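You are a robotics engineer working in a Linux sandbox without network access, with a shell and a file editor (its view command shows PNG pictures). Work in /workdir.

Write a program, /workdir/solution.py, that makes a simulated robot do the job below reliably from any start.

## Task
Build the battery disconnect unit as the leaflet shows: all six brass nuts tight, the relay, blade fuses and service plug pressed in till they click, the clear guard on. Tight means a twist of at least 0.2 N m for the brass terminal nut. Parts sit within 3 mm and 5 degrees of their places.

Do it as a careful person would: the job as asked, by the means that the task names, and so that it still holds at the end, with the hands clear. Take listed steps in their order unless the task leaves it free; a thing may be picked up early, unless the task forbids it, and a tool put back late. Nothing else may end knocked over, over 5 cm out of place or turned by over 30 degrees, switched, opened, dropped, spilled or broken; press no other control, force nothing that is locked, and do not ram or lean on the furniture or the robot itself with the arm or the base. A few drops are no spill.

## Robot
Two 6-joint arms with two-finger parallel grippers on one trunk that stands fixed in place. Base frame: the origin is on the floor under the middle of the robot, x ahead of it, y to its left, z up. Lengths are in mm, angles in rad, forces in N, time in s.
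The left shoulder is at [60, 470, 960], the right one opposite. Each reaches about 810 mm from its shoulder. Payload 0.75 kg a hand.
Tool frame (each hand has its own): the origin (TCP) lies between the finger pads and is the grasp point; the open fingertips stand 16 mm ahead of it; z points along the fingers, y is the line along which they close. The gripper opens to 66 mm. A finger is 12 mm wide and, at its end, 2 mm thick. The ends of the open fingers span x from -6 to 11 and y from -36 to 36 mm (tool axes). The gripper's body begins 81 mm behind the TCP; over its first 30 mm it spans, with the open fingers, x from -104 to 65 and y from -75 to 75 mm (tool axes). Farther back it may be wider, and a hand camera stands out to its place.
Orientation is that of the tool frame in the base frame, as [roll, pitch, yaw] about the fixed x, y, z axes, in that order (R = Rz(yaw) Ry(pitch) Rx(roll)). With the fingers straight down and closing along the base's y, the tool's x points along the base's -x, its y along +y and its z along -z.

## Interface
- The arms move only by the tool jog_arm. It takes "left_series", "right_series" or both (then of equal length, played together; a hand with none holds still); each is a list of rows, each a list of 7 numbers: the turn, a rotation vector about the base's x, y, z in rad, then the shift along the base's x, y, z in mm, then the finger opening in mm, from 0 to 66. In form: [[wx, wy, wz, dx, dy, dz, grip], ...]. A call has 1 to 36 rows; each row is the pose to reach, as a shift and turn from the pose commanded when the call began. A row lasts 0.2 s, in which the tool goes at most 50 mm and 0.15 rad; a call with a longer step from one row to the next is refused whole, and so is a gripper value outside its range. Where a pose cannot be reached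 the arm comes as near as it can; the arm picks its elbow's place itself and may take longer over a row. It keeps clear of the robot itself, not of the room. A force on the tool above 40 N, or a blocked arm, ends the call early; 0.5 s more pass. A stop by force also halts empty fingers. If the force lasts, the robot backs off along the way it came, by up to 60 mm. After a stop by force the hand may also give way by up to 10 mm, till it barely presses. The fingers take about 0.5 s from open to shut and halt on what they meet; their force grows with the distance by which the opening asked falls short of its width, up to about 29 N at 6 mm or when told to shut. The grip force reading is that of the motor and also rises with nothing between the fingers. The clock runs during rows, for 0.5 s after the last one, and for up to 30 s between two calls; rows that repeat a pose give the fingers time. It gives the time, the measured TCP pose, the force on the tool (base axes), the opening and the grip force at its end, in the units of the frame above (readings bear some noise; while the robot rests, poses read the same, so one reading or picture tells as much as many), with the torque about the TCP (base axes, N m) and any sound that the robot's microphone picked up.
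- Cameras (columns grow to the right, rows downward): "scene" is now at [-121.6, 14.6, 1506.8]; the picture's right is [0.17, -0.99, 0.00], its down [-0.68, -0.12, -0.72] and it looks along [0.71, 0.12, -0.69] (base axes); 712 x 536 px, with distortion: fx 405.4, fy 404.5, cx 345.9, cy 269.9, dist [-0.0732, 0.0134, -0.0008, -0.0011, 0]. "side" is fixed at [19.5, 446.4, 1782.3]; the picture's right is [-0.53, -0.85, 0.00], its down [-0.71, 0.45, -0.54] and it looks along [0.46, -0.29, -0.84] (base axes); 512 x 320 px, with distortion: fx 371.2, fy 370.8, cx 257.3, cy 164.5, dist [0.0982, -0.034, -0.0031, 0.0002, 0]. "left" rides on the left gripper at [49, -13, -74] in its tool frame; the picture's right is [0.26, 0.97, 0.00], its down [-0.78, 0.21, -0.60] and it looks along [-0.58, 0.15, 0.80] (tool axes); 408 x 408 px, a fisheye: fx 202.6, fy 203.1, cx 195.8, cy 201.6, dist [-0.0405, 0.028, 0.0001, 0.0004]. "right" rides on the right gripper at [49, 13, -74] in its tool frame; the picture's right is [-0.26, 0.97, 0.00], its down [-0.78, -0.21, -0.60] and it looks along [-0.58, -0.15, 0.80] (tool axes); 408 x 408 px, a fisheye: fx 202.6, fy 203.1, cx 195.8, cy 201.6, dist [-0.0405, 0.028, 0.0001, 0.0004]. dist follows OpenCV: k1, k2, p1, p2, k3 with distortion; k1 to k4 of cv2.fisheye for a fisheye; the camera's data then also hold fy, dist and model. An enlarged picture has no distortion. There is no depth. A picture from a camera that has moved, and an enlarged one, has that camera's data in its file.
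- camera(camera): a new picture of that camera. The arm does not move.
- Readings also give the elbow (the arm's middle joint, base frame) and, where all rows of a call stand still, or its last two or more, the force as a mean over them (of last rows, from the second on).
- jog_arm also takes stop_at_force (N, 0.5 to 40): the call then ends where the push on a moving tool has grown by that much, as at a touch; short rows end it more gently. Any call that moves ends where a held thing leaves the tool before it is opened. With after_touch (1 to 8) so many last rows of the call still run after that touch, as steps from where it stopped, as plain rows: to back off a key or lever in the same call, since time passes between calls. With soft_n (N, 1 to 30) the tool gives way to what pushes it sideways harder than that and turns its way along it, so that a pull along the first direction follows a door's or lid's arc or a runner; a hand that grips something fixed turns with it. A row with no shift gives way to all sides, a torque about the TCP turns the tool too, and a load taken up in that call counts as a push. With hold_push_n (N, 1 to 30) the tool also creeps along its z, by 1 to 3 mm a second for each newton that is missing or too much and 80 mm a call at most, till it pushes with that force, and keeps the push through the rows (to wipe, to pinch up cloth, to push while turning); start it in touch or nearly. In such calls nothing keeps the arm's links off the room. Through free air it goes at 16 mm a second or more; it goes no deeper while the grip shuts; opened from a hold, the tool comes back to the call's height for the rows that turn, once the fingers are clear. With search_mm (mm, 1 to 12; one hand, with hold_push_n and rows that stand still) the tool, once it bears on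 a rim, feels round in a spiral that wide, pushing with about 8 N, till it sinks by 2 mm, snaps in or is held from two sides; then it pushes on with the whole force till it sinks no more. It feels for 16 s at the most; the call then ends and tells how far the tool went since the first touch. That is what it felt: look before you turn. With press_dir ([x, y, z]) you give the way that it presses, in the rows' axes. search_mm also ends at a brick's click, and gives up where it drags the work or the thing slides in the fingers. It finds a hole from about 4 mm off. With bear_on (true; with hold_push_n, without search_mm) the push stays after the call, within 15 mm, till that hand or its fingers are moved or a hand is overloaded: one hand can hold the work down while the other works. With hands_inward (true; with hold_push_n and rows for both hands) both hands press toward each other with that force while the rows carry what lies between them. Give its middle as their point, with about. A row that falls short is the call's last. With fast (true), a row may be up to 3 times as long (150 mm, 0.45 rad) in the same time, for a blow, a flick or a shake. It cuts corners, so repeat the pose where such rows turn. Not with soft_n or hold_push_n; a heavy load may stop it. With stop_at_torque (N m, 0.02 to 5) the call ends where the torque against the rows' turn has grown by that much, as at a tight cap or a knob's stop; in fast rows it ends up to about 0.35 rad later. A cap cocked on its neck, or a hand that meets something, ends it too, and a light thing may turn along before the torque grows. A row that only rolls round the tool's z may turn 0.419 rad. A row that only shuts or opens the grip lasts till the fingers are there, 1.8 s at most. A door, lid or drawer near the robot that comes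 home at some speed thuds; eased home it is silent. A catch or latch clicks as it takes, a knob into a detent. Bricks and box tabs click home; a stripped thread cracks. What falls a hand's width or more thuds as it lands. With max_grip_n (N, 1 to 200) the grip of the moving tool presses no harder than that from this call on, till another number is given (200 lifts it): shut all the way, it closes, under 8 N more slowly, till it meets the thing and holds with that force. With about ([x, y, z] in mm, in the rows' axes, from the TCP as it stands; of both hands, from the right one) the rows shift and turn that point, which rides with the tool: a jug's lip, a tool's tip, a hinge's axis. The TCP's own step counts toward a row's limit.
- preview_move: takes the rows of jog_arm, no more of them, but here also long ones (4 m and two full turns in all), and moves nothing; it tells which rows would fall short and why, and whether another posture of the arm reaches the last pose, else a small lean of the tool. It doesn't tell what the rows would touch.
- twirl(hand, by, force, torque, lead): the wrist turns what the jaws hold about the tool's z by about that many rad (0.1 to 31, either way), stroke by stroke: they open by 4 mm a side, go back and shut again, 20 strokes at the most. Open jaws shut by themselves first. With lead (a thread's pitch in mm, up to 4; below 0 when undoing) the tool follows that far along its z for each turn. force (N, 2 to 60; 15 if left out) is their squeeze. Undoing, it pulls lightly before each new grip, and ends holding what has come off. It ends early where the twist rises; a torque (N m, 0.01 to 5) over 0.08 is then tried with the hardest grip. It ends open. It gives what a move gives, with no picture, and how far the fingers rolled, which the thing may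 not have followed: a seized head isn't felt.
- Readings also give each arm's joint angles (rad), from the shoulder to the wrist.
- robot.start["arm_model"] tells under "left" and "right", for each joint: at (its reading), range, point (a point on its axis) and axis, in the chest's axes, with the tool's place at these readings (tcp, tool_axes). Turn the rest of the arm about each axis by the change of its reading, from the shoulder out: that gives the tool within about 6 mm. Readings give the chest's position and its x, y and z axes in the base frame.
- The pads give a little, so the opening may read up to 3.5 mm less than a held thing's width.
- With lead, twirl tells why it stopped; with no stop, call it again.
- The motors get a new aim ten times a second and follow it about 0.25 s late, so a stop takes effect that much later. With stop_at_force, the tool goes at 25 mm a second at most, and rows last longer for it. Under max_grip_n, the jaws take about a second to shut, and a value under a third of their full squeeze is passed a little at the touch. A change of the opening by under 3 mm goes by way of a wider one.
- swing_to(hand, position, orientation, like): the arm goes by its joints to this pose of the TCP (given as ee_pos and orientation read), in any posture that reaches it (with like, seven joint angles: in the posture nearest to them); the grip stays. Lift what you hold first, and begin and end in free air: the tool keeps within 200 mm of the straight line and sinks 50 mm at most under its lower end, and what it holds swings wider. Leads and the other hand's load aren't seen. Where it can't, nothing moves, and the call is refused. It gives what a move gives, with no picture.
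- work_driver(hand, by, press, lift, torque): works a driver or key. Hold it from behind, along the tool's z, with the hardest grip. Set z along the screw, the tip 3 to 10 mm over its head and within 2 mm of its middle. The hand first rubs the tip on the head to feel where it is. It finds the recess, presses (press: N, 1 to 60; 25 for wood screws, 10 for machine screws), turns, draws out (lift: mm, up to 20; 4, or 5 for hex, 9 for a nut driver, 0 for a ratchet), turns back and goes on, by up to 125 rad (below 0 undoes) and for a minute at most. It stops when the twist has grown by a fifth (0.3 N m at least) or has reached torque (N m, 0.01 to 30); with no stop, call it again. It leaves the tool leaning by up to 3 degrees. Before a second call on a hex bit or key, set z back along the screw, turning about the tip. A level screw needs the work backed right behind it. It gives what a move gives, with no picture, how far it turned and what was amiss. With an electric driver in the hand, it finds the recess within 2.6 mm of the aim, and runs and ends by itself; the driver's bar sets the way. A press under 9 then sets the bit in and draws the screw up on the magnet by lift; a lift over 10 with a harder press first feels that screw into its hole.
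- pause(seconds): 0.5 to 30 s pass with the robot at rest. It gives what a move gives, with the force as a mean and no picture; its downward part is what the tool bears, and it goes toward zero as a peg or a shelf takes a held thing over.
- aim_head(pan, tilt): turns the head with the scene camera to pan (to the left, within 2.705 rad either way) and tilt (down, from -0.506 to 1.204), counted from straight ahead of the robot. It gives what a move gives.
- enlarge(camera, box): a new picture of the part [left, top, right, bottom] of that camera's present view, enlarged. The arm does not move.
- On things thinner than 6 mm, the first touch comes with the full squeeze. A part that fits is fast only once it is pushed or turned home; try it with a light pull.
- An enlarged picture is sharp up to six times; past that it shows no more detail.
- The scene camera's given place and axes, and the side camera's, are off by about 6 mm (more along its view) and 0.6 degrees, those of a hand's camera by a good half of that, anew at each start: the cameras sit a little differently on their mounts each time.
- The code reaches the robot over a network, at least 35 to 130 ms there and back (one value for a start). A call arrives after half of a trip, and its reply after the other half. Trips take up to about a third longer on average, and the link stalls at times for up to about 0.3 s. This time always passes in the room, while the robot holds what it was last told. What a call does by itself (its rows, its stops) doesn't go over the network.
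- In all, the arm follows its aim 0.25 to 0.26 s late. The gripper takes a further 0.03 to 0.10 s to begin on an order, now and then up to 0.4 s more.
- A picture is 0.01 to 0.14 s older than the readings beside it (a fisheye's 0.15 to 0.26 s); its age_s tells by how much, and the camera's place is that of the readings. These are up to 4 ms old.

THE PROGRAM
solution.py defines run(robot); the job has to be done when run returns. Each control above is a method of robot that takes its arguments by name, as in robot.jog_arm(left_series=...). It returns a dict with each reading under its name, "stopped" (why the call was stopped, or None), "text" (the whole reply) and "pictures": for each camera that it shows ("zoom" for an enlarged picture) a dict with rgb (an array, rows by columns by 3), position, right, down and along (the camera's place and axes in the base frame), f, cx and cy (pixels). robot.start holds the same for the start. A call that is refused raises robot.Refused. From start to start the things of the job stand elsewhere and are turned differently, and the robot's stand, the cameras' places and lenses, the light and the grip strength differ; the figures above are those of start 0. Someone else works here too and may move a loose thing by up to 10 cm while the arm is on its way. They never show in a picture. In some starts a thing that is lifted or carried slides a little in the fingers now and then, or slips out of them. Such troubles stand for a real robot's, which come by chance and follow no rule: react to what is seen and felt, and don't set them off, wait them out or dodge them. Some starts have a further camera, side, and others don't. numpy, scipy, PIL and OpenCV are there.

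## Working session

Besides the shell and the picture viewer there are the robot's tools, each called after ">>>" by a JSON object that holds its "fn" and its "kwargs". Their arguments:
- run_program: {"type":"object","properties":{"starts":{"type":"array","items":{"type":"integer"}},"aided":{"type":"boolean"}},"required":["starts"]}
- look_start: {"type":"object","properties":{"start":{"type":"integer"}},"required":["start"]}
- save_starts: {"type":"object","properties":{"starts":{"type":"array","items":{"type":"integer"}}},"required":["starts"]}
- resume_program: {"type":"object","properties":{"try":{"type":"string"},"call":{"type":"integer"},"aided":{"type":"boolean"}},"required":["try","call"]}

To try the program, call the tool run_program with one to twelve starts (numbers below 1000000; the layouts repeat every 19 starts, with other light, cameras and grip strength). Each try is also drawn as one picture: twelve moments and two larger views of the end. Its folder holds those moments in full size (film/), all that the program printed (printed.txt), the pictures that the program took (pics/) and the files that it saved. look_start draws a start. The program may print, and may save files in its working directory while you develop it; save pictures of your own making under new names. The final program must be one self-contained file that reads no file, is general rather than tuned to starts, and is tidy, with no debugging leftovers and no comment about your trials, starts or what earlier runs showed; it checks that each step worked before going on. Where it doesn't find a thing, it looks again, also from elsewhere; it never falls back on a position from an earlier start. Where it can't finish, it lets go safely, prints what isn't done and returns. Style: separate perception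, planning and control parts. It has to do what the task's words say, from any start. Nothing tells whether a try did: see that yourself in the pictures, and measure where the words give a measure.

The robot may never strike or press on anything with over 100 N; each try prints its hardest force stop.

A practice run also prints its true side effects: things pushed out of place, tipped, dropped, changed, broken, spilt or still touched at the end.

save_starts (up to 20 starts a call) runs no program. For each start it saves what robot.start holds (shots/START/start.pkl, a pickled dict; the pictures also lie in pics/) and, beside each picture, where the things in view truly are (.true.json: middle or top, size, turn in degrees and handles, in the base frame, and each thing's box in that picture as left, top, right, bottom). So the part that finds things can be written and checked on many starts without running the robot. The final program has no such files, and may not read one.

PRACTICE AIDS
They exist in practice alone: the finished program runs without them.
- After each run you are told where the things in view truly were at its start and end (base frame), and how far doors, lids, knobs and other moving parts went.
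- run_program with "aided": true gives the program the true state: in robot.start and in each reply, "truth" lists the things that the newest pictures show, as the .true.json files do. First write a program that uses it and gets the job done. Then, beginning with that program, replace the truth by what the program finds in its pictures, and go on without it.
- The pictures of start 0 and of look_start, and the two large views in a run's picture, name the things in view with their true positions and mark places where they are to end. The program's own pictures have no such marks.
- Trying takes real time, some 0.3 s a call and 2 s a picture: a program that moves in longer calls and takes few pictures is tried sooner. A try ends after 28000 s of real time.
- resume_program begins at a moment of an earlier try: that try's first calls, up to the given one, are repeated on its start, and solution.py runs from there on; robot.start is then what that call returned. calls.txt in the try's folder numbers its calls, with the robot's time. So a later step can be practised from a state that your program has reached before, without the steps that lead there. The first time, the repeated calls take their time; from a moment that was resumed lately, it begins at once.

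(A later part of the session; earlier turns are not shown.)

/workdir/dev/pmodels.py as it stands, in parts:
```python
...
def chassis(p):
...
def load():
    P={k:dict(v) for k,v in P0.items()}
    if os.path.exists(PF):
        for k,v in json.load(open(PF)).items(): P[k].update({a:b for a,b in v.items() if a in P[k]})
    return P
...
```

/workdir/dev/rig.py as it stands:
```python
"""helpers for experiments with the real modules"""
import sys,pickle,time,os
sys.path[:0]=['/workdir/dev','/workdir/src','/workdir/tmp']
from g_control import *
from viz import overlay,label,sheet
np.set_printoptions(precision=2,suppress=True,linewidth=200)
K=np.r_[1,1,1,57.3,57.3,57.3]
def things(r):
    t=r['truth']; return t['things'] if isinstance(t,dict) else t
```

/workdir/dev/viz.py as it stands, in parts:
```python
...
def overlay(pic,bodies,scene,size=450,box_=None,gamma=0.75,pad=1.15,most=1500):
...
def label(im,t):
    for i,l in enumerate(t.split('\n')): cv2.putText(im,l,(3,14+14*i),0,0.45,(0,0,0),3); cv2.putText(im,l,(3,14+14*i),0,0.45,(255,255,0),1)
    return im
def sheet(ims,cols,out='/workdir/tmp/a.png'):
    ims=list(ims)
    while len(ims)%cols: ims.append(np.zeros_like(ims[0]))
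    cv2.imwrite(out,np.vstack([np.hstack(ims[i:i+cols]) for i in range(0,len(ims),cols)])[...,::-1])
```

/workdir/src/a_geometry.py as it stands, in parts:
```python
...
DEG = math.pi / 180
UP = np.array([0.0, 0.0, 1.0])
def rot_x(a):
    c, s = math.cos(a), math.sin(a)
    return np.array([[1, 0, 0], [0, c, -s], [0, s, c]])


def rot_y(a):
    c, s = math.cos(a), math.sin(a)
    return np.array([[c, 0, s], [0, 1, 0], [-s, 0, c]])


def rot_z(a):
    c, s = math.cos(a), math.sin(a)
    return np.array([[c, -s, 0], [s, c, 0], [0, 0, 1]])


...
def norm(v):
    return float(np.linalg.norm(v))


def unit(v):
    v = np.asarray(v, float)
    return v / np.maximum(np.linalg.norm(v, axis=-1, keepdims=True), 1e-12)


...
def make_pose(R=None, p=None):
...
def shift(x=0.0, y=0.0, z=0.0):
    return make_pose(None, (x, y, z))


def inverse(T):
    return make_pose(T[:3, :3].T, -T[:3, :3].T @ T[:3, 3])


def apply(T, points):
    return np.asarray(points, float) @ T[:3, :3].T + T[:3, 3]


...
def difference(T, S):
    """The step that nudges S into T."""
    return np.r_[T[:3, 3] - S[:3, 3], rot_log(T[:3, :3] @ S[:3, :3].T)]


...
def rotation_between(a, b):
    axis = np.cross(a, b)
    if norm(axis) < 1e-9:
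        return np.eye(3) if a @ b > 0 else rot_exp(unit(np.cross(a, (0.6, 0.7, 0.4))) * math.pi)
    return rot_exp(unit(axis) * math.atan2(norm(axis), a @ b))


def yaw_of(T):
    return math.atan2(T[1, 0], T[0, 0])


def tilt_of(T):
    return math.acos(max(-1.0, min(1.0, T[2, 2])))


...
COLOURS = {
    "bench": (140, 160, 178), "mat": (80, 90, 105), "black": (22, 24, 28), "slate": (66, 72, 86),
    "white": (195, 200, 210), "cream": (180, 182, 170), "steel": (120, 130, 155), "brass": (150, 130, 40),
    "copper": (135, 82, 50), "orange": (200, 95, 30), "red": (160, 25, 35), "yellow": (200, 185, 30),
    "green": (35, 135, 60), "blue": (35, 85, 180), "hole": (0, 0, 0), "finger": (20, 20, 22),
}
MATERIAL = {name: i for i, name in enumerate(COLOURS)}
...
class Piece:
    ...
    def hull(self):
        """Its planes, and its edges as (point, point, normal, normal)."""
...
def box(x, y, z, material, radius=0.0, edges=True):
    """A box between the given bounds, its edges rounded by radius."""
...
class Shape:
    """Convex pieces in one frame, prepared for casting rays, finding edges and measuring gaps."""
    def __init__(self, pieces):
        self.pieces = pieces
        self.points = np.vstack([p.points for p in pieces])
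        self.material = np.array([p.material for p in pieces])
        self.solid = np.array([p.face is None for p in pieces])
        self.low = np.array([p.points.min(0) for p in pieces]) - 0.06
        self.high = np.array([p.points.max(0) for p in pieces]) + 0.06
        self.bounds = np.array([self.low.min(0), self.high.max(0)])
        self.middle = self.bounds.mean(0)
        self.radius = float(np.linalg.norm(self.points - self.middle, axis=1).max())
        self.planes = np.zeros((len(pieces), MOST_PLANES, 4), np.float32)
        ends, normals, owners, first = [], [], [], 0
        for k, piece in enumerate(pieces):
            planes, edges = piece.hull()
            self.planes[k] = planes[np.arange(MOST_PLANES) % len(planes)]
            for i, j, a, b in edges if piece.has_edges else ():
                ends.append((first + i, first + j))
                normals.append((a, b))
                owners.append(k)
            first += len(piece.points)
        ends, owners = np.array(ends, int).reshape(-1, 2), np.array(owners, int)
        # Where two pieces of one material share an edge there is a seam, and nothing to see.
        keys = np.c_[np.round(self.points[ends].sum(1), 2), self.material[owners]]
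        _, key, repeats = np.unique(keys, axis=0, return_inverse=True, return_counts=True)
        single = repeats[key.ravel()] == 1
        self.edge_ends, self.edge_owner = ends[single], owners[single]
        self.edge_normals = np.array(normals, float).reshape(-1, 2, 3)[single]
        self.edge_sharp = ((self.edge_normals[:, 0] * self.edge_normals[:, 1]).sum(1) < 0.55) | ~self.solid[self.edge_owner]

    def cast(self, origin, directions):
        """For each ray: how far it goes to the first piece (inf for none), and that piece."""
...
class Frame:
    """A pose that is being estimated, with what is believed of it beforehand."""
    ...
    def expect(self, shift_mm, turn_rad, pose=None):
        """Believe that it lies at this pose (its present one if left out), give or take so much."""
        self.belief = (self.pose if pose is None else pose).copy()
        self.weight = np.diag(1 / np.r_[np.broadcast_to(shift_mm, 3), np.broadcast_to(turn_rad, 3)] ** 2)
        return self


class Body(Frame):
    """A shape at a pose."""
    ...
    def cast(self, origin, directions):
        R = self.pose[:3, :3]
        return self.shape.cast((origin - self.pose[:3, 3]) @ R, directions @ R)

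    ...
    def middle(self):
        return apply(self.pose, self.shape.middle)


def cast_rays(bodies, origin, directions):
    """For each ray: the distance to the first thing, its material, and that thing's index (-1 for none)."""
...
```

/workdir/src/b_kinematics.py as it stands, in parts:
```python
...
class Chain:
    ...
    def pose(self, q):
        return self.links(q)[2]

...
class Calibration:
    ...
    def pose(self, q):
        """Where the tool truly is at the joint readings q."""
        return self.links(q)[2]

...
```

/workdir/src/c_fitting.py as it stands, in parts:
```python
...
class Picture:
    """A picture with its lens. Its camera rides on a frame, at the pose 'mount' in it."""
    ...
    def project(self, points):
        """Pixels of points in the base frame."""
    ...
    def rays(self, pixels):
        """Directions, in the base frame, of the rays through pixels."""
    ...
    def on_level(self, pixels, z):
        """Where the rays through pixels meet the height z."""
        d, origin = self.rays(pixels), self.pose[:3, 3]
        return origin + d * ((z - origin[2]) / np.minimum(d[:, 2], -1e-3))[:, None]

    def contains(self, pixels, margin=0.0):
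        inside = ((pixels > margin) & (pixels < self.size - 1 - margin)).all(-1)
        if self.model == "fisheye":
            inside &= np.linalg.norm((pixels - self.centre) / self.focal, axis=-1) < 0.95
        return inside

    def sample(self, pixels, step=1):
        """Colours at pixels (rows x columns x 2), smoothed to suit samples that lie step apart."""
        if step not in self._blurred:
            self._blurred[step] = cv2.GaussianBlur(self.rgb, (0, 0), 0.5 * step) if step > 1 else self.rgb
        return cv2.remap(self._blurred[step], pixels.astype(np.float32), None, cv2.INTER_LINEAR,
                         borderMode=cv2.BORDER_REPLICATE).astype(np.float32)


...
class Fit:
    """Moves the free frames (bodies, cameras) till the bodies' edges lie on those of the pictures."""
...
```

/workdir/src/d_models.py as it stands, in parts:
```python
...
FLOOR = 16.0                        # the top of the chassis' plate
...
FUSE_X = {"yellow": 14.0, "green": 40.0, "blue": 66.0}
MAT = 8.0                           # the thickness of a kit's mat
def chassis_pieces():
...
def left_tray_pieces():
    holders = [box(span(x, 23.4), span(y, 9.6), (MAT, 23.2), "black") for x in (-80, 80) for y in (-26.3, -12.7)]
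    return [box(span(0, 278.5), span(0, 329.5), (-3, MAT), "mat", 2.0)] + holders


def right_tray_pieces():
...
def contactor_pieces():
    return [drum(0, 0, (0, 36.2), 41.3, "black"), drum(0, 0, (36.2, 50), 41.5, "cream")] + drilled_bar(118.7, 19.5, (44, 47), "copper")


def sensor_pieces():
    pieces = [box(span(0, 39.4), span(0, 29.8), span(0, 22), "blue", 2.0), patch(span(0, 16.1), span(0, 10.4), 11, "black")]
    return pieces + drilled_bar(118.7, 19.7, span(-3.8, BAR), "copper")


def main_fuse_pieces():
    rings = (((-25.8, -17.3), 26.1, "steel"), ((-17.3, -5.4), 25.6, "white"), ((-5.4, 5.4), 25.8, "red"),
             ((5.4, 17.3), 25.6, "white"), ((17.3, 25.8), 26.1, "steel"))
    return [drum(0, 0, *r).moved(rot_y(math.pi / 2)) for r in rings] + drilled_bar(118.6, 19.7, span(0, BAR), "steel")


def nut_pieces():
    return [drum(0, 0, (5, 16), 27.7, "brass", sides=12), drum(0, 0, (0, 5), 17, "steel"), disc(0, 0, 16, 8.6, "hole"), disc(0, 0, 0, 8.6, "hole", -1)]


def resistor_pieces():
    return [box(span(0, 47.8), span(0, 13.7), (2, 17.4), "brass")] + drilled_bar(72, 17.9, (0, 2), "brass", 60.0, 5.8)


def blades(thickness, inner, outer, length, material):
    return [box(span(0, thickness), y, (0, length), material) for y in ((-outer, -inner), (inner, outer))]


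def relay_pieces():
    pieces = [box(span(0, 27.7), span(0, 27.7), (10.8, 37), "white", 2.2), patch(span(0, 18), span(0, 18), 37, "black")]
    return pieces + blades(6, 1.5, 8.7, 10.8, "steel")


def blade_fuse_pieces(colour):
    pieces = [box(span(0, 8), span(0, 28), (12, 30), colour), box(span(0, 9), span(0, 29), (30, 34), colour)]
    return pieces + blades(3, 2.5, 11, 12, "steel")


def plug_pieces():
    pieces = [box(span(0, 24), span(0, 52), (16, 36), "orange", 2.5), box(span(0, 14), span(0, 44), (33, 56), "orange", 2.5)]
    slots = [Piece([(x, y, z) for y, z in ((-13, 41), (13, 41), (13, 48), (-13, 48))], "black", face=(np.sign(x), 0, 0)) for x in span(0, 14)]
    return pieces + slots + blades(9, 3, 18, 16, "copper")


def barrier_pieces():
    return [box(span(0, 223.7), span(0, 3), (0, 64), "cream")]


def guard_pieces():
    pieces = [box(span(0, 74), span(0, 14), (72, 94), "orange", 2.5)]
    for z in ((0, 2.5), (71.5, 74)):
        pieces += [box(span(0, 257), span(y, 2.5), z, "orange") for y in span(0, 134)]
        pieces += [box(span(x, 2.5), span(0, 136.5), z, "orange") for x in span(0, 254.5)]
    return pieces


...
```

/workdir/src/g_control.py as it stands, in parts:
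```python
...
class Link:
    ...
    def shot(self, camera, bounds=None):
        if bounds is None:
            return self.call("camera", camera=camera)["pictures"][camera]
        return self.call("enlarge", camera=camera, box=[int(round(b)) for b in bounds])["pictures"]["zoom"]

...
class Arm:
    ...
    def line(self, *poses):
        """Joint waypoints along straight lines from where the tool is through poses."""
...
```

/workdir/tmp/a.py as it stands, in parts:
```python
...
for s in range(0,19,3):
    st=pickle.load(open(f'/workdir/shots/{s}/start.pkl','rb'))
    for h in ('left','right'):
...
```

```bash
cd /workdir; ls src dev
export OPENBLAS_NUM_THREADS=1; cat > tmp/t14.py <<'E'
from rig import *
import pmodels as pm
S=pickle.load(open('tmp/scenes.pkl','rb')); Ps=pickle.load(open('tmp/poses.pkl','rb'))
SH=dict(chassis=chassis_pieces(),ltray=left_tray_pieces(),rtray=right_tray_pieces(),contactor=contactor_pieces(),mainfuse=main_fuse_pieces(),sensor=sensor_pieces(),resistor=resistor_pieces(),nut=nut_pieces(),relay=relay_pieces(),barrier=barrier_pieces(),guard=guard_pieces())
SH={k:Shape(v) for k,v in SH.items()}
names=list(COLOURS); acc={}
for s,(z,T,th,Tc) in S.items():
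    pic=Picture(z,Frame(T)); B=[Body(SH[n],p) for n,p in Ps[s]]; N=[n for n,p in Ps[s]]
    U,V=np.meshgrid(np.arange(0,pic.size[0],3),np.arange(0,pic.size[1],3)); px=np.c_[U.ravel(),V.ravel()]
    far,mat,idx=cast_rays(B,pic.pose[:3,3],pic.rays(px)); G=pic.on_level(px,740)
    key=(mat*100+idx+1).reshape(U.shape).astype(np.float32); pure=(cv2.erode(key,np.ones((3,3)))==cv2.dilate(key,np.ones((3,3)))).ravel()
    col=np.log(pic.rgb[px[:,1],px[:,0]].astype(float)+12); tl=Ps[s][1][1][:3,3]
    bench=(idx<0)&(G[:,0]>tl[0]-205)&(G[:,0]<tl[0]+160)&(np.abs(G[:,1]-tl[1]+305)<520)&(pic.rgb[px[:,1],px[:,0]].sum(1)>0)
    ref=np.median(col[bench],0); print(s,np.exp(ref)-12,np.exp(np.median(col[mat==MATERIAL['mat']],0))-12)
    c=col-ref; f=np.c_[c.mean(1),c[:,0]-c[:,2],c[:,1]-(c[:,0]+c[:,2])/2]
    for m in np.unique(mat):
        for n in set(N)|{'-'}:
            sel=pure&(mat==m)&(bench if n=='-' else np.isin(idx,[i for i,x in enumerate(N) if x==n]))
            if sel.sum()>3: acc.setdefault((names[m],n),[]).append(f[sel])
for k,v in sorted(acc.items()):
    a=np.vstack(v); q=np.percentile(a,[5,50,95],axis=0); print(str(k).ljust(26),len(a),'L',q[:,0],'rb',q[:,1],'g',q[:,2])
E
PYTHONPATH=dev python3 tmp/t14.py
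```

```text
dev:
__pycache__
bundle.py
hx.py
kin.py
params.json
pmodels.py
rig.py
viz.py

src:
__pycache__
a_geometry.py
b_kinematics.py
c_fitting.py
d_models.py
g_control.pyTraceback (most recent call last):
  File "/workdir/tmp/t14.py", line 1, in <module>
    from rig import *
  File "/workdir/dev/rig.py", line 4, in <module>
    from g_control import *
  File "/workdir/src/g_control.py", line 1, in <module>
    from b_kinematics import *  # build: drop
    ^^^^^^^^^^^^^^^^^^^^^^^^^^
  File "/workdir/src/b_kinematics.py", line 1, in <module>
    from a_geometry import *  # build: drop
    ^^^^^^^^^^^^^^^^^^^^^^^^
  File "/workdir/src/a_geometry.py", line 4, in <module>
    import cv2
ModuleNotFoundError: No module named 'cv2'
```

```bash
cd /workdir; cat > py <<'E'
#!/bin/bash
export OPENBLAS_NUM_THREADS=1 PYTHONPATH=/workdir/dev:$PYTHONPATH
exec python3 "$@"
E
chmod +x py; ./py tmp/t14.py
```

```text
0 [152. 171. 190.] [ 89.  99. 113.]
4 [146. 164. 173.] [ 84.  93. 101.]
8 [140. 158. 177.] [ 78.  88. 102.]
10 [150. 172. 192.] [ 90. 102. 117.]
11 [149. 167. 186.] [ 89.  99. 112.]
13 [139. 155. 170.] [78. 87. 99.]
('bench', '-')             300650 L [-0.49  0.01  0.11] rb [-0.03 -0.01  0.02] g [-0.01  0.    0.01]
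('black', 'chassis')       88954 L [-2.47 -1.51 -1.36] rb [-0.02  0.03  0.13] g [-0.08 -0.03  0.  ]
('black', 'contactor')     3544 L [-2.38 -2.18 -1.75] rb [-0.12 -0.02  0.09] g [-0.11 -0.03  0.05]
('black', 'ltray')         1937 L [-1.91 -1.71 -1.04] rb [0.01 0.07 0.13] g [-0.05 -0.02  0.02]
('black', 'relay')         315 L [-1.62 -1.5  -1.12] rb [-0.09 -0.02  0.05] g [-0.08 -0.03  0.  ]
('black', 'rtray')         16937 L [-2.09 -1.11 -1.  ] rb [0.   0.07 0.12] g [-0.05 -0.02  0.02]
('black', 'sensor')        170 L [-1.62 -1.57 -1.5 ] rb [-0.05 -0.01  0.02] g [-0.08 -0.05 -0.01]
('blue', 'chassis')        181 L [-0.44 -0.36 -0.31] rb [-0.94 -0.85 -0.8 ] g [-0.1  -0.08 -0.06]
('blue', 'sensor')         2966 L [-1.35 -0.49 -0.36] rb [-1.23 -1.07 -0.72] g [-0.15 -0.04 -0.  ]
('brass', 'chassis')       430 L [-0.55 -0.46 -0.38] rb [1.07 1.13 1.18] g [0.27 0.3  0.32]
('brass', 'nut')           6899 L [-1.1  -0.27 -0.01] rb [0.82 1.12 1.17] g [0.21 0.31 0.33]
('brass', 'resistor')      2853 L [-1.36 -0.66 -0.11] rb [0.75 1.11 1.85] g [0.17 0.29 0.54]
('copper', 'contactor')    3041 L [-0.89 -0.42 -0.22] rb [0.75 0.92 0.98] g [-0.06 -0.04 -0.02]
('copper', 'sensor')       1918 L [-0.63 -0.44 -0.36] rb [0.85 0.92 0.96] g [-0.07 -0.05 -0.04]
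('cream', 'barrier')       27539 L [-0.6  -0.36 -0.25] rb [0.19 0.21 0.25] g [0.01 0.03 0.05]
('cream', 'contactor')     4849 L [-0.56  0.29  0.4 ] rb [0.1  0.22 0.24] g [-0.01  0.02  0.04]
('green', 'chassis')       173 L [-0.49 -0.41 -0.37] rb [-0.24 -0.2  -0.16] g [0.67 0.7  0.74]
('hole', 'chassis')        999 L [-2.42 -1.3  -0.55] rb [-0.11  1.53  2.9 ] g [-0.16 -0.03  0.29]
('hole', 'contactor')      100 L [-1.1  -0.42  0.1 ] rb [-0.03  0.01  0.18] g [-0.04 -0.01  0.01]
('hole', 'mainfuse')       75 L [-1.05 -0.66 -0.13] rb [-0.06 -0.01  0.04] g [-0.02 -0.01  0.01]
('hole', 'nut')            239 L [-1.69 -1.48 -1.21] rb [0.88 1.85 2.16] g [0.24 0.48 0.61]
('hole', 'resistor')       8 L [-1.08 -0.83 -0.49] rb [0.05 0.06 0.14] g [-0.02 -0.01  0.01]
('hole', 'sensor')         92 L [-2.15 -1.57 -0.57] rb [-0.02  0.08  0.81] g [-0.18 -0.05 -0.01]
('mat', 'ltray')           156508 L [-0.86 -0.43 -0.35] rb [-0.09 -0.01  0.03] g [-0.03 -0.01  0.  ]
('mat', 'rtray')           152736 L [-1.   -0.52 -0.39] rb [-0.04 -0.01  0.02] g [-0.03 -0.02 -0.  ]
('orange', 'chassis')      3017 L [-1.25 -0.22 -0.13] rb [1.15 1.46 1.84] g [-0.03  0.06  0.15]
('orange', 'guard')        4225 L [-1.03 -0.3  -0.03] rb [-0.07  1.53  1.87] g [-0.06  0.09  0.16]
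('red', 'chassis')         4605 L [-1.72 -1.31 -0.97] rb [1.22 1.42 1.52] g [-0.86 -0.77 -0.64]
('red', 'mainfuse')        361 L [-1.07 -0.58 -0.2 ] rb [0.89 1.23 1.37] g [-0.75 -0.66 -0.42]
('slate', 'chassis')       5715 L [-1.75 -0.59 -0.44] rb [-0.25 -0.05  0.46] g [-0.1  -0.03  0.15]
('steel', 'chassis')       3240 L [-0.98 -0.46  0.  ] rb [-0.09 -0.03  0.08] g [-0.03 -0.01  0.01]
('steel', 'mainfuse')      2234 L [-0.79 -0.15  0.25] rb [-0.13 -0.04  0.02] g [-0.05 -0.03 -0.02]
('white', 'chassis')       4891 L [-1.01 -0.56  0.04] rb [-0.    0.03  0.13] g [-0.08 -0.05 -0.03]
('white', 'mainfuse')      803 L [-0.26  0.29  0.39] rb [0.09 0.15 0.17] g [-0.01  0.    0.01]
('white', 'relay')         1099 L [-0.69 -0.24  0.38] rb [0.01 0.1  0.18] g [-0.02 -0.    0.01]
('yellow', 'chassis')      173 L [-0.19 -0.1  -0.07] rb [1.4  1.44 1.53] g [0.49 0.53 0.57]
```

```bash
cd /workdir; cat > tmp/t15.py <<'E'
from rig import *
S=pickle.load(open('tmp/scenes.pkl','rb')); ims=[]
for s in (0,13):
    z,T,th,_=S[s]; st=pickle.load(open(f'shots/{s}/start.pkl','rb')); b=[t for t in th if 'barrier' in t['name']][0]['centre']
    F=make_pose(rot_z(-np.pi/2),[b[0]+17,b[1]-305,740]); print(list(st['pictures']))
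    pic=Picture(st['pictures']['scene'])
    x0,x1,y0,y1,k=-720,900,-280,620,0.8
    X,Y=np.meshgrid(np.arange(x0,x1,1/k),np.arange(y1,y0,-1/k)); uv=pic.project(apply(F,np.stack([X,Y,X*0],-1)))
    im=cv2.remap(pic.rgb,uv.astype(np.float32),None,cv2.INTER_CUBIC)
    for x in range(-700,x1,100):
        cv2.line(im,(int((x-x0)*k),0),(int((x-x0)*k),900),(255,255,0)); cv2.putText(im,str(x),(int((x-x0)*k)+2,20),0,0.4,(255,0,0))
    for y in range(-200,y1,100):
        cv2.line(im,(0,int((y1-y)*k)),(2000,int((y1-y)*k)),(255,255,0)); cv2.putText(im,str(y),(10,int((y1-y)*k)-2),0,0.4,(255,0,0))
    ims.append(im)
sheet(ims[1:],1)
E
./py tmp/t15.py
```

```text
['scene', 'right', 'left', 'side']
['scene', 'right', 'left', 'side']
```

View /workdir/tmp/a.png

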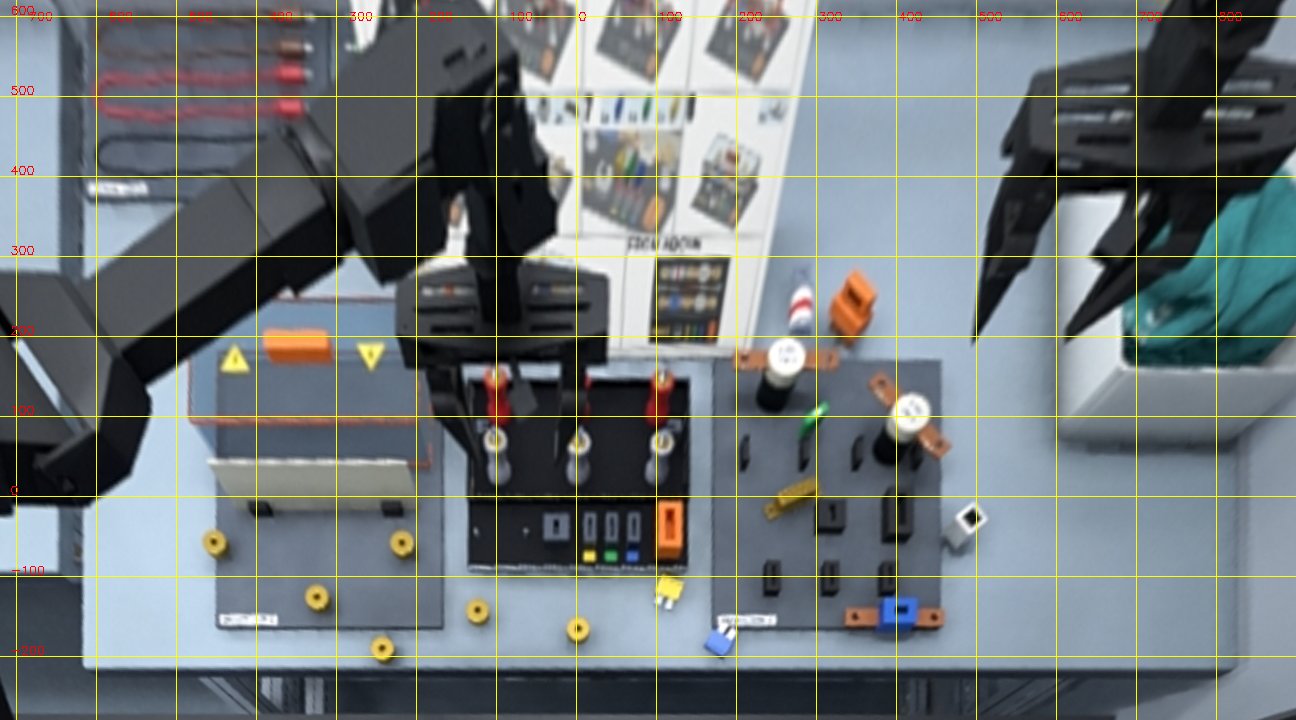

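```bash
cd /workdir
cat >> src/d_models.py <<'E'


HALF_TURN = rot_z(math.pi)
X_AXIS, Y_AXIS = np.eye(3)[:2]


class Kind:
    """A kind of thing.

    marks: the materials by which it is sought, each with the radius in which it shows.
    turns: the rotations that leave it as it is.  level: it only ever stands upright.
    """

    def __init__(self, name, pieces, marks=(), count=1, turns=(HALF_TURN,), level=False):
        self.name, self.shape, self.marks, self.count, self.level = name, Shape(pieces), marks, count, level
        self.turns = np.array([np.eye(3), *turns])


CHASSIS = Kind("chassis", chassis_pieces(), (("orange", 12), ("red", 90)), turns=(), level=True)
TRAYS = (Kind("left mat", left_tray_pieces()), Kind("right mat", right_tray_pieces()))
CONTACTOR = Kind("contactor", contactor_pieces(), (("cream", 10), ("copper", 30), ("black", 25)), count=2)
SENSOR = Kind("current sensor", sensor_pieces(), (("blue", 10), ("copper", 30)))
MAIN_FUSE = Kind("main fuse", main_fuse_pieces(), (("red", 6), ("white", 12)), turns=(HALF_TURN, rot_x(math.pi), rot_y(math.pi)))
NUT = Kind("nut", nut_pieces(), (("brass", 7),), count=6, turns=[rot_z(k * 30 * DEG) for k in range(1, 12)])
BARRIER = Kind("barrier plate", barrier_pieces(), (("cream", 22),), level=True)
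RELAY = Kind("relay", relay_pieces(), (("white", 10), ("black", 14)))
RESISTOR = Kind("resistor", resistor_pieces(), (("brass", 10),))
BLADE_FUSES = [Kind(colour + " blade fuse", blade_fuse_pieces(colour), ((colour, 7),)) for colour in FUSE_X]
GUARD = Kind("guard", guard_pieces(), (("orange", 12), ("yellow", 70)), level=True)
PLUG = Kind("service plug", plug_pieces(), (("orange", 12),))
PARTS = [CONTACTOR, SENSOR, MAIN_FUSE, NUT, BARRIER, RELAY, RESISTOR, *BLADE_FUSES, GUARD, PLUG]


class Thing(Body):
    def __init__(self, kind, pose):
        super().__init__(kind.shape, pose)
        self.kind = kind
E
cat > src/e_search.py <<'E'
from c_fitting import *  # build: drop
from d_models import *  # build: drop
from scipy import ndimage  # build: import

# ----------------------------------------------------------------------------
# Perception: seeking things by their colours
# ----------------------------------------------------------------------------

# Colours as they compare with the bench's: lightness (log), hue (degrees from orange toward green) and saturation.
TINTS = {
    "bench": ((-0.7, 0.15), None, (0, 0.04)), "mat": ((-1.1, -0.3), None, (0, 0.06)),
    "black": ((-3.0, -1.0), None, (0, 0.2)), "slate": ((-1.6, -0.4), None, (0, 0.25)),
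    "steel": ((-1.0, 0.5), (170, 270), (0.03, 0.16)), "white": ((-0.9, 0.6), (-15, 15), (0.08, 0.18)),
    "cream": ((-0.7, 0.6), (0, 16), (0.16, 0.3)), "brass": ((-1.5, 0.5), (12, 18), (0.55, 2.0)),
    "yellow": ((-1.1, 0.4), (18, 25), (0.9, 2.4)), "copper": ((-1.3, 0.1), (-6, 0), (0.65, 1.15)),
    "orange": ((-1.3, 0.2), (-2, 7), (1.15, 2.6)), "red": ((-1.8, -0.1), (-34, -22), (0.8, 2.0)),
    "green": ((-1.4, 0.2), (95, 120), (0.4, 1.2)), "blue": ((-1.5, 0.2), (175, 195), (0.5, 1.5)),
}


def outside(values, bounds):
    return np.maximum(0, np.maximum(bounds[0] - values, values - bounds[1]))


class Colouring:
    """How much each place of a picture looks like each material, on a grid with about a millimetre between its cells."""

    def __init__(self, picture, bench_z):
        self.picture = picture
        distance = (picture.pose[2, 3] - bench_z) / max(-picture.pose[2, 2], 0.5)
        self.stride = max(1, round(picture.focal[0] / distance))
        self.cell = self.stride * distance / picture.focal[0]
        u, v = np.meshgrid(*(np.arange(0, n, self.stride) for n in picture.size))
        self.pixels = np.stack([u, v], -1).astype(float)
        colours = picture.sample(self.pixels, max(2, self.stride))
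        self.valid = (colours.sum(-1) > 0) & picture.contains(self.pixels, 1)
        self.logs = np.log(colours + 12)
        self.rays = picture.rays(self.pixels)
        self.ground = picture.on_level(self.pixels, bench_z).reshape(*u.shape, 3)
        self.claimed = np.zeros(u.shape, bool)
        self.light = self.hue = self.saturation = None
        self._likeness = {}

    def balance(self, bench):
        """Takes the colours relative to the bench's, given as logs."""
        r, g, b = np.moveaxis(self.logs - bench.astype(np.float32), -1, 0)
        self.light = (r + g + b) / 3
        self.hue, self.saturation = np.degrees(np.arctan2(g - (r + b) / 2, r - b)), np.hypot(r - b, g - (r + b) / 2)
        self._likeness = {}

    def like(self, name):
        if name not in self._likeness:
            light, hue, saturation = TINTS[name]
            miss = (outside(self.light, light) / 0.15) ** 2 + (outside(self.saturation, saturation) / (0.02 + 0.1 * self.saturation)) ** 2
            if hue:
                turn = outside(np.abs((self.hue - np.mean(hue) + 180) % 360 - 180), (0, np.ptp(hue) / 2))
                miss += (np.radians(turn) * self.saturation / (0.025 + 0.025 * self.saturation)) ** 2
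            self._likeness[name] = np.exp(-0.5 * miss) * self.valid
        return self._likeness[name]

    def evidence(self, material, window):
        """From -1 to 1: how much the cells speak for this material rather than for the bench or a mat."""
        name = list(COLOURS)[material]
        plain = np.maximum(self.like("bench")[window], self.like("mat")[window])
        if name not in TINTS:
            return np.zeros_like(plain)
        like = self.like(name)[window]
        weight = 0.5 if name in ("black", "steel", "slate") else 1.0
        value = weight * (like - plain * (1 - 0.5 * like) - 0.35 * (1 - like) * (1 - plain))
        return np.where(self.claimed[window] | ~self.valid[window], np.float32(-0.1), value)

    def covered(self, body):
        return np.isfinite(body.cast(self.picture.pose[:3, 3], self.rays)[0]).reshape(self.claimed.shape)

    def claim(self, body):
        """Sets aside the cells that a known thing accounts for."""
        far, piece = body.cast(self.picture.pose[:3, 3], self.rays)
        material = np.where(np.isfinite(far), body.shape.material[piece], -1).reshape(self.claimed.shape)
        for m in np.unique(material[material >= 0]):
            name = list(COLOURS)[m]
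            if name in TINTS and name != "mat":
                near = cv2.dilate((material == m).astype(np.uint8), np.ones((5, 5))) > 0
                self.claimed |= near & ((self.like(name) > 0.1) | (self.saturation < 0.3) & (material == m))

    def seeds(self, kind, region, most):
        """The pixels round which the kind's marks show best."""
        score = region.astype(np.float32)
        for name, radius in kind.marks:
            blur, mask = radius / self.cell, self.like(name) * ~self.claimed
            coarse = cv2.resize(mask, None, fx=1 / 3, fy=1 / 3, interpolation=cv2.INTER_AREA)
            share = cv2.resize(cv2.GaussianBlur(coarse, (0, 0), blur / 3), mask.shape[::-1])
            score *= share * (share > 0.12) if name == kind.marks[0][0] else np.minimum(1, share * radius / 1.5)
        peaks = np.argwhere((score == ndimage.maximum_filter(score, int(2 * kind.marks[0][1] / self.cell) | 1)) & (score > 0.04))
        return [self.pixels[v, u] for v, u in peaks[np.argsort(-score[tuple(peaks.T)])][:most]]


class Looks:
    """How a kind looks from all round: for each direction, points on what shows of it, their materials and the area it covers."""

    POINTS = 150
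    _known = {}

    def __init__(self, kind):
        self.shape, n = kind.shape, 140
        height, turn = 1 - (2 * np.arange(n) + 1) / n, np.arange(n) * 2.39996
        self.directions = np.c_[np.sqrt(1 - height ** 2) * np.cos(turn), np.sqrt(1 - height ** 2) * np.sin(turn), height]
        self.points, self.materials = np.zeros((n, self.POINTS, 3), np.float32), np.zeros((n, self.POINTS), int)
        self.areas, self.anchors = np.zeros(n), np.zeros((n, 3))
        self.anchor_material = MATERIAL[kind.marks[0][0]]

    @classmethod
    def of(cls, kind):
        if kind not in cls._known:
            cls._known[kind] = cls(kind)
        return cls._known[kind]

    def nearest(self, directions):
        index = (directions @ self.directions.T).argmax(1)
        for k in np.unique(index[self.areas[index] == 0]):
            self._draw(k)
        return index

    def _draw(self, k):
        shape, direction = self.shape, self.directions[k]
        across = rotation_between(UP, direction)[:, :2] @ rot_z(0.4)[:2, :2]
        grid, cell = np.linspace(-shape.radius, shape.radius, int(np.clip(shape.radius, 36, 130)), retstep=True)
        eye = shape.middle + 1200 * direction
        rays = unit(shape.middle + np.stack(np.meshgrid(grid, grid), -1).reshape(-1, 2) @ across.T - eye)
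        far, piece = shape.cast(eye, rays)
        hit = np.flatnonzero(np.isfinite(far))
        points, materials = eye + rays[hit] * far[hit, None], shape.material[piece[hit]]
        anchor = materials == self.anchor_material
        some = np.linspace(0, len(hit) - 1, self.POINTS).astype(int)
        self.points[k], self.materials[k], self.areas[k] = points[some], materials[some], len(hit) * cell ** 2
        self.anchors[k] = points[anchor].mean(0) if anchor.any() else shape.middle


class Search:
    """The poses of one kind that best account for the colours round a seed."""

    def __init__(self, colouring, kind, seed, floor_z):
        self.colouring, self.kind, self.looks, self.floor_z = colouring, kind, Looks.of(kind), floor_z
        self.eye, self.ray = colouring.picture.pose[:3, 3], colouring.picture.rays(seed)[0]
        self.random = np.random.default_rng(0)
        reach = int((2 if kind is CHASSIS else 1.3) * kind.shape.radius / colouring.cell) + 15
        self.corner = np.maximum(0, (seed / colouring.stride).astype(int) - reach)
        window = tuple(slice(c, c + 2 * reach + 1) for c in self.corner[::-1])
        materials = np.unique(kind.shape.material)
        self.layer = np.searchsorted(materials, np.arange(len(COLOURS)))
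        self.evidence = [colouring.evidence(m, window) for m in materials]
        self.maps = None

    def _blur(self, mm):
        maps = [cv2.GaussianBlur(e, (0, 0), max(0.5, mm / self.colouring.cell)) for e in self.evidence]
        self.maps = np.pad(maps, ((0, 0), (1, 1), (1, 1)), constant_values=-0.2)

    def _judge(self, R, aims):
        """For rotations, with the anchor on the rays aims: the positions, the mean evidence and the area."""
        index = self.looks.nearest(-np.einsum("nij,ni->nj", R, aims))
        anchors = np.einsum("nij,nj->ni", R, self.looks.anchors[index])
        height = self.floor_z - (R[:, 2] @ self.kind.shape.hull.T).min(1) + anchors[:, 2]
        positions = self.eye + aims * ((height - self.eye[2]) / np.minimum(aims[:, 2], -0.1))[:, None] - anchors
        pixels = self.colouring.picture.project(self.looks.points[index] @ R.transpose(0, 2, 1) + positions[:, None])
        cells = np.clip(np.rint(pixels / self.colouring.stride - self.corner + 1).astype(int), 0, np.array(self.maps.shape[:0:-1]) - 1)
        return positions, self.maps[self.layer[self.looks.materials[index]], cells[..., 1], cells[..., 0]].mean(1), self.looks.areas[index]

    def _distinct(self, R, worth, count, angle):
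        chosen, open_ = [], np.argsort(-worth)
        while len(open_) and len(chosen) < count:
            chosen.append(open_[0])
            alike = np.einsum("nij,sij->ns", R[open_], R[open_[0]] @ self.kind.turns).max(1)
            open_ = open_[alike < 1 + 2 * math.cos(angle)]
        return np.array(chosen)

    def _worth(self, R, aims):
        positions, mean, area = self._judge(R, aims)
        steady = np.exp(-(1 - np.abs(R[:, 2]).max(1)) / 0.01)
        return positions, mean, area * (mean + 0.02 * steady)

    def run(self, count=4):
        """A few distinct poses, each with its mean evidence, the best first."""
        yaws = np.array([rot_z(a) for a in np.arange(0, 360, 4 if self.kind.level else 12) * DEG])
        R = yaws
        if not self.kind.level:
            sides = [rot_x(k * math.pi / 2) for k in range(4)] + [rot_y(k * math.pi / 2) for k in (-1, 1)]
            R = np.vstack([yaws @ side for side in sides] + [Rotation.random(400, random_state=0).as_matrix()])
        aims = np.tile(self.ray, (len(R), 1))
        distance = (self.floor_z - self.eye[2]) / min(self.ray[2], -0.1)
        free = np.array([0, 0, 0.3]) if self.kind.level else np.ones(3)
        rounds = ((16, 0.2, 0.18 * self.kind.shape.radius, 3.0), (12, 0.15, 3.0, 2.0), (10, 0.1, 1.5, 1.2), (8, 0.06, 1.0, 0.8), (6, 0.04, 0.6, 0.6))
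        self._blur(3.0)
        positions, mean, worth = self._worth(R, aims)
        for kept, turn, slide, blur in rounds:
            best = np.repeat(self._distinct(R, worth, kept, 0.4), 28)
            size = self.random.random((len(best), 1)) * 1.3 * (np.arange(len(best)) % 28 > 0)[:, None]
            R = Rotation.from_rotvec(turn * free * size * self.random.standard_normal((len(best), 3))).as_matrix() @ R[best]
            aims = unit(aims[best] + slide / distance * size * self.random.standard_normal((len(best), 3)))
            self._blur(blur)
            positions, mean, worth = self._worth(R, aims)
            if kept == 12 and mean.max() < 0.15:
                return []
        best = self._distinct(R, worth, count, 0.4)
        return [(make_pose(R[k], positions[k]), mean[k]) for k in best if worth[k] > 0.6 * worth[best[0]] > 0]

    def mean_evidence(self, T):
        index = self.looks.nearest(unit(apply(inverse(T), self.eye))[None])[0]
        cells = self.colouring.picture.project(apply(T, self.looks.points[index])) / self.colouring.stride - self.corner + 1
        cells = np.clip(np.rint(cells).astype(int), 0, np.array(self.maps.shape[:0:-1]) - 1)
        return float(self.maps[self.layer[self.looks.materials[index]], cells[:, 1], cells[:, 0]].mean()), self.looks.areas[index]
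E
python3 - <<'E'
s=open('/workdir/src/a_geometry.py').read()
s=s.replace("""        self.middle = self.bounds.mean(0)
""","""        self.middle = self.bounds.mean(0)
        self.hull = self.points[ConvexHull(self.points).vertices]
""")
open('/workdir/src/a_geometry.py','w').write(s)
E
cat > src/f_world.py <<'E'
from e_search import *  # build: drop

# ----------------------------------------------------------------------------
# Perception: what stands where on the bench
# ----------------------------------------------------------------------------
# The bench's frame lies midway between the two mats: x to the right, y to the back.

USUAL_BENCH_Z = 740.0
TRAY_X = (-305.0, 305.0)
BENCH_X, BENCH_Y = (-610.0, 600.0), (-214.0, 350.0)
LEAFLET = Shape([box((-214, 214), (166, 330), (0, 330), "white", edges=False)])
TUB = Shape([box((595, 900), (60, 400), (0, 130), "white", edges=False)])


def stitched(tiles, wide):
    """One picture out of enlarged parts of the picture wide, each brought to its brightness."""
    f = float(np.median([t["f"] for t in tiles]))
    corners = np.array([(np.array([(0, 0), t["rgb"].shape[1::-1]]) - (t["cx"], t["cy"])) * f / t["f"] for t in tiles])
    low, size = corners[:, 0].min(0), (corners[:, 1].max(0) - corners[:, 0].min(0)).astype(int)
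    rgb, whole = np.zeros((size[1], size[0], 3), np.uint8), Picture(wide)
    for tile in tiles:
        part = Picture(tile)
        grid = np.stack(np.meshgrid(*(np.linspace(10, n - 10, 30) for n in part.size)), -1)
        there = whole.project(part.pose[:3, 3] + 1000 * part.rays(grid)).reshape(grid.shape)
        gain = np.median((whole.sample(there) + 1) / (part.sample(grid, 4) + 1), (0, 1))
        scale = f / tile["f"]
        warp = np.c_[np.eye(2) * scale, -low - 0.5 - part.centre * scale]
        cv2.warpAffine(np.clip(part.rgb * gain, 1, 255).astype(np.uint8), warp, tuple(size), dst=rgb,
                       flags=cv2.INTER_CUBIC, borderMode=cv2.BORDER_TRANSPARENT)
    return dict(tiles[0], rgb=rgb, f=f, fy=f * tiles[0].get("fy", tiles[0]["f"]) / tiles[0]["f"], cx=-low[0], cy=-low[1])


class World:
    """The bench and the things on it."""

    def __init__(self):
        self.bench_z = USUAL_BENCH_Z
        self.bench = None
        self.chassis = None
        self.trays, self.furniture, self.things = [], [], []

    def bodies(self, without=()):
        return [b for b in [self.chassis, *self.trays, *self.things] if b is not None and b not in without]

    def of_kind(self, kind):
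        return [thing for thing in self.things if thing.kind is kind]

    def ground(self, points):
        """The height of the bench, a mat or the chassis' plate under each point."""
        z = np.full(points.shape[:-1], self.bench_z)
        for body, height in [(tray, MAT) for tray in self.trays] + [(self.chassis, FLOOR)] * (self.chassis is not None):
            local = apply(inverse(body.pose), points)[..., :2]
            z[(np.abs(local) < body.shape.bounds[1, :2]).all(-1)] = self.bench_z + height
        return z

    def on_bench(self, points, margin=0.0):
        x, y = np.moveaxis(apply(inverse(self.bench), points)[..., :2], -1, 0)
        return (x > BENCH_X[0] + margin) & (x < BENCH_X[1] - margin) & (y > BENCH_Y[0] + margin) & (y < BENCH_Y[1] - margin)

    def lowered(self, shape, T, ray):
        """The pose slid along ray till the shape rests on the ground."""
        points = apply(T, shape.points)
        return shift(*ray * (points[:, 2] - self.ground(points)).min() / max(-ray[2], 0.2)) @ T

    def lay_out(self, picture):
        """Finds the chassis and the mats in the head's picture, and corrects the camera's pose so that they lie level."""
        colouring = Colouring(picture, self.bench_z)
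        x, y = colouring.ground[..., 0], colouring.ground[..., 1]
        logs = colouring.logs[(x > 380) & (x < 650) & (np.abs(y) < 560) & colouring.valid]
        light = logs.mean(1)
        colouring.balance(np.median(logs[(light > np.percentile(light, 78)) & (light < np.percentile(light, 92))], 0))
        self.bench = self._find_mats(colouring)
        self.trays = [Thing(kind, self.bench @ shift(x)) for kind, x in zip(TRAYS, TRAY_X)]
        found = self.candidates(colouring, CHASSIS)
        if not found:
            return None
        self.chassis = found[0][1].expect((3, 3, 25), (1.0 * DEG, 1.0 * DEG, 2 * DEG))
        Fit([(picture, self.chassis)], [self.chassis], [self.chassis], 1500).run((4, 2, 1), search=True)
        seen = self.chassis.pose
        level = make_pose(rot_z(yaw_of(seen)), seen[:3, 3])
        picture.frame.pose = level @ inverse(seen) @ picture.frame.pose
        self.chassis.pose, self.bench_z = level, level[2, 3]
        colouring = self.coloured(picture, None, colouring)
        self.bench = self._find_mats(colouring)
        for tray, x in zip(self.trays, TRAY_X):
            tray.pose = self.bench @ shift(x)
            Fit([(picture, tray)], [tray.expect((5, 5, 0.5), (1e-3, 1e-3, 1.5 * DEG))], self.bodies(), 800).run((6, 3, 2), search=True)
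        bodies = [body.expect((2, 2, 0.02), (1e-5, 1e-5, DEG), make_pose(rot_z(yaw_of(body.pose)), [*body.pose[:2, 3], self.bench_z]))
                  for body in self.bodies()]
        Fit([(picture, body) for body in bodies], [picture.frame.expect(2, 0.2 * DEG)] + bodies, bodies, 2000).run((2, 1))
        left, right = (tray.pose[:3, 3] for tray in self.trays)
        self.bench = make_pose(rot_z(math.atan2(*(right - left)[1::-1])), (left + right) / 2)
        self.furniture = [Body(shape, self.bench) for shape in (LEAFLET, TUB)]
        return self.chassis

    def _find_mats(self, colouring):
        """The bench's frame: where two dark rectangles lie in light surroundings."""
        cell, best = 4.0, (-np.inf, None)
        u, v = np.meshgrid(np.arange(-470, 471, cell), np.arange(-190, 191, cell))
        beyond = np.maximum(np.abs(np.abs(u) - TRAY_X[1]) - 140, np.abs(v) - 165)
        kernel = (((beyond < 0) & (beyond > -20)) * 1.0 - ((beyond > 0) & (beyond < 20))).astype(np.float32)
        dark = np.clip(-colouring.light / 0.4, 0, 1) * 2 - 1
        dark = (dark * colouring.valid * (colouring.saturation < 0.12)).astype(np.float32)
        x, y = np.meshgrid(np.arange(-720, 721, cell), np.arange(-400, 401, cell))
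        for yaw in np.arange(-110, -69, 2) * DEG:
            T = make_pose(rot_z(yaw), (530, 0, self.bench_z))
            cells = colouring.picture.project(apply(T, np.stack([x, y, np.full_like(x, MAT)], -1))) / colouring.stride
            match = cv2.matchTemplate(cv2.remap(dark, cells.astype(np.float32), None, cv2.INTER_LINEAR), kernel, cv2.TM_CCORR)
            row, column = np.unravel_index(match.argmax(), match.shape)
            if match.max() > best[0]:
                best = match.max(), T @ shift(x[row, column] - u[0, 0], y[row, column] - v[0, 0])
        return best[1]

    def coloured(self, picture, others, earlier=None):
        """The picture's colouring, balanced where the bench or a mat should show, with what others account for set aside."""
        colouring = Colouring(picture, self.bench_z)
        some = np.s_[::5, ::5]
        ground, logs = colouring.ground[some].reshape(-1, 3), colouring.logs[some].reshape(-1, 3)
        eye = picture.pose[:3, 3]
        _, material, index = cast_rays(self.bodies() + self.furniture + (others or []), eye, unit(ground - eye))
        mat = material == MATERIAL["mat"]
        plain = (mat | (index < 0) & self.on_bench(ground, 10)) & colouring.valid[some].ravel()
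        logs = (logs + 0.5 * mat[:, None])[plain] if plain.sum() > 20 else logs
        colouring.balance(np.median(logs, 0) + np.percentile(logs.mean(1), 60) - np.median(logs.mean(1)))
        for body in others or []:
            colouring.claim(body)
        return colouring

    def candidates(self, colouring, kind, others=(), region=None):
        """Likely things of a kind in the picture, as (merit, thing), the best first."""
        picture, found = colouring.picture, []
        eye = picture.pose[:3, 3]
        lifted = eye + (colouring.ground - eye) * (1 - (kind.shape.bounds[1, 2] / 2 + MAT) / (eye[2] - self.bench_z))
        x, y = np.moveaxis(apply(inverse(self.bench), lifted)[..., :2], -1, 0)
        allowed = self.on_bench(lifted, -15) & ((np.abs(x) > 214) | (y < 200 + 40 * kind.level))
        for seed in colouring.seeds(kind, allowed if region is None else allowed & region, 2 * kind.count + 8):
            floor_z = self.bench_z if kind is CHASSIS else float(self.ground(picture.on_level(seed, self.bench_z + 15))[0])
            search, tried = Search(colouring, kind, seed, floor_z), []
            for T, mean in search.run(2 if kind.level or kind is NUT else 5):
                thing = Thing(kind, T)
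                quality = self.settle_on(picture, thing, list(others)) if mean > 0.2 or kind is CHASSIS else 0
                mean, area = search.mean_evidence(thing.pose)
                tried.append((quality * max(mean, 0) * area ** 0.5, quality, mean, thing))
            if tried:
                _, quality, mean, thing = max(tried, key=lambda t: t[0])
                thing.debug = quality, mean  # build: drop
                found.append((quality * max(mean, 0), thing))
        return sorted(found, key=lambda f: -f[0])

    def settle_on(self, picture, thing, others):
        """Fits a thing that was found by its colours to the picture's edges. Gives the fit's quality."""
        eye, kind = picture.pose[:3, 3], thing.kind
        step = max(1, round(picture.focal[0] / norm(thing.middle() - eye) * 0.9))
        tilt = 2 * DEG if kind.level else 10 * DEG
        fit = None
        for search, steps in ((True, (2 * step, step) if kind.level else (step,)), (False, (step, 1))):
            ray = unit(thing.middle() - eye)
            if kind is not CHASSIS:
                thing.pose = self.lowered(kind.shape, thing.pose, ray)
            thing.expect((4, 4, 10 if kind is CHASSIS else 3), (tilt, tilt, 3 * DEG if kind.level else tilt))
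            fit = Fit([(picture, thing)], [thing], others + [thing], 250).run(steps, search)
        return fit.quality()[0]

    def find(self, picture, kinds, others=()):
        """Seeks the things of these kinds that are missing, and adds those that it finds."""
        known = self.bodies() + list(others)
        colouring = self.coloured(picture, known)
        for least in (0.3, 0.2, 0.12):
            missing = [kind for kind in kinds if len(self.of_kind(kind)) < kind.count]
            found = [c for kind in missing for c in self.candidates(colouring, kind, known) if c[0] > least]
            for merit, thing in sorted(found, key=lambda c: -c[0] * c[1].shape.radius ** 0.5):
                covered = colouring.covered(thing)
                if len(self.of_kind(thing.kind)) < thing.kind.count and colouring.claimed[covered].mean() < 0.4:
                    self.things.append(thing)
                    known.append(thing)
                    colouring.claim(thing)
                    thing.round = least  # build: drop
E
cat > tmp/t16.py <<'E'
from rig import *
from f_world import *
S=pickle.load(open('tmp/scenes.pkl','rb'))
for s in map(int,sys.argv[1:]):
    z,T,th,Tc=S[s]; pic=Picture(z); w=World(); t=time.time()
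    w.lay_out(pic); t1=time.time()-t
    A=Tc@inverse(w.chassis.pose)
    print(s,'bench',w.bench_z.round(1),'cam err',difference(A@pic.pose,T)*K,'trays',[ (A@b.pose)[:2,3].round(1) for b in w.trays],round(t1,1))
    w.find(pic,PARTS); print('time',round(time.time()-t,1),'missing',[k.name for k in PARTS if len(w.of_kind(k))<k.count])
    ims=[]
    for b in sorted(w.things,key=lambda b:PARTS.index(b.kind)):
        ims.append(label(overlay(pic,[b],w.bodies(),220),f'{b.kind.name} {b.round}\nq {b.debug[0]:.2f} m {b.debug[1]:.2f} tilt {tilt_of(b.pose)/DEG:.0f}'))
    sheet(ims,6,f'tmp/det{s}.png')
E
./py tmp/t16.py 4 13
```

```text
4 bench 729.3 cam err [ 0.81  0.33  0.95 -0.02  0.07 -0.01] trays [array([489.3, 279.7]), array([ 486.6, -330.8])] 1.6
time 9.1 missing ['guard']
13 bench 747.4 cam err [ 0.41  0.6   0.71 -0.03  0.05 -0.02] trays [array([487.8, 280.1]), array([ 487.5, -330.3])] 1.5
time 8.4 missing ['guard']
```

```bash
cd /workdir; ls src tmp/det*
```

```text
tmp/det13.png
tmp/det4.png

src:
__pycache__
a_geometry.py
b_kinematics.py
c_fitting.py
d_models.py
e_search.py
f_world.py
g_control.py
```

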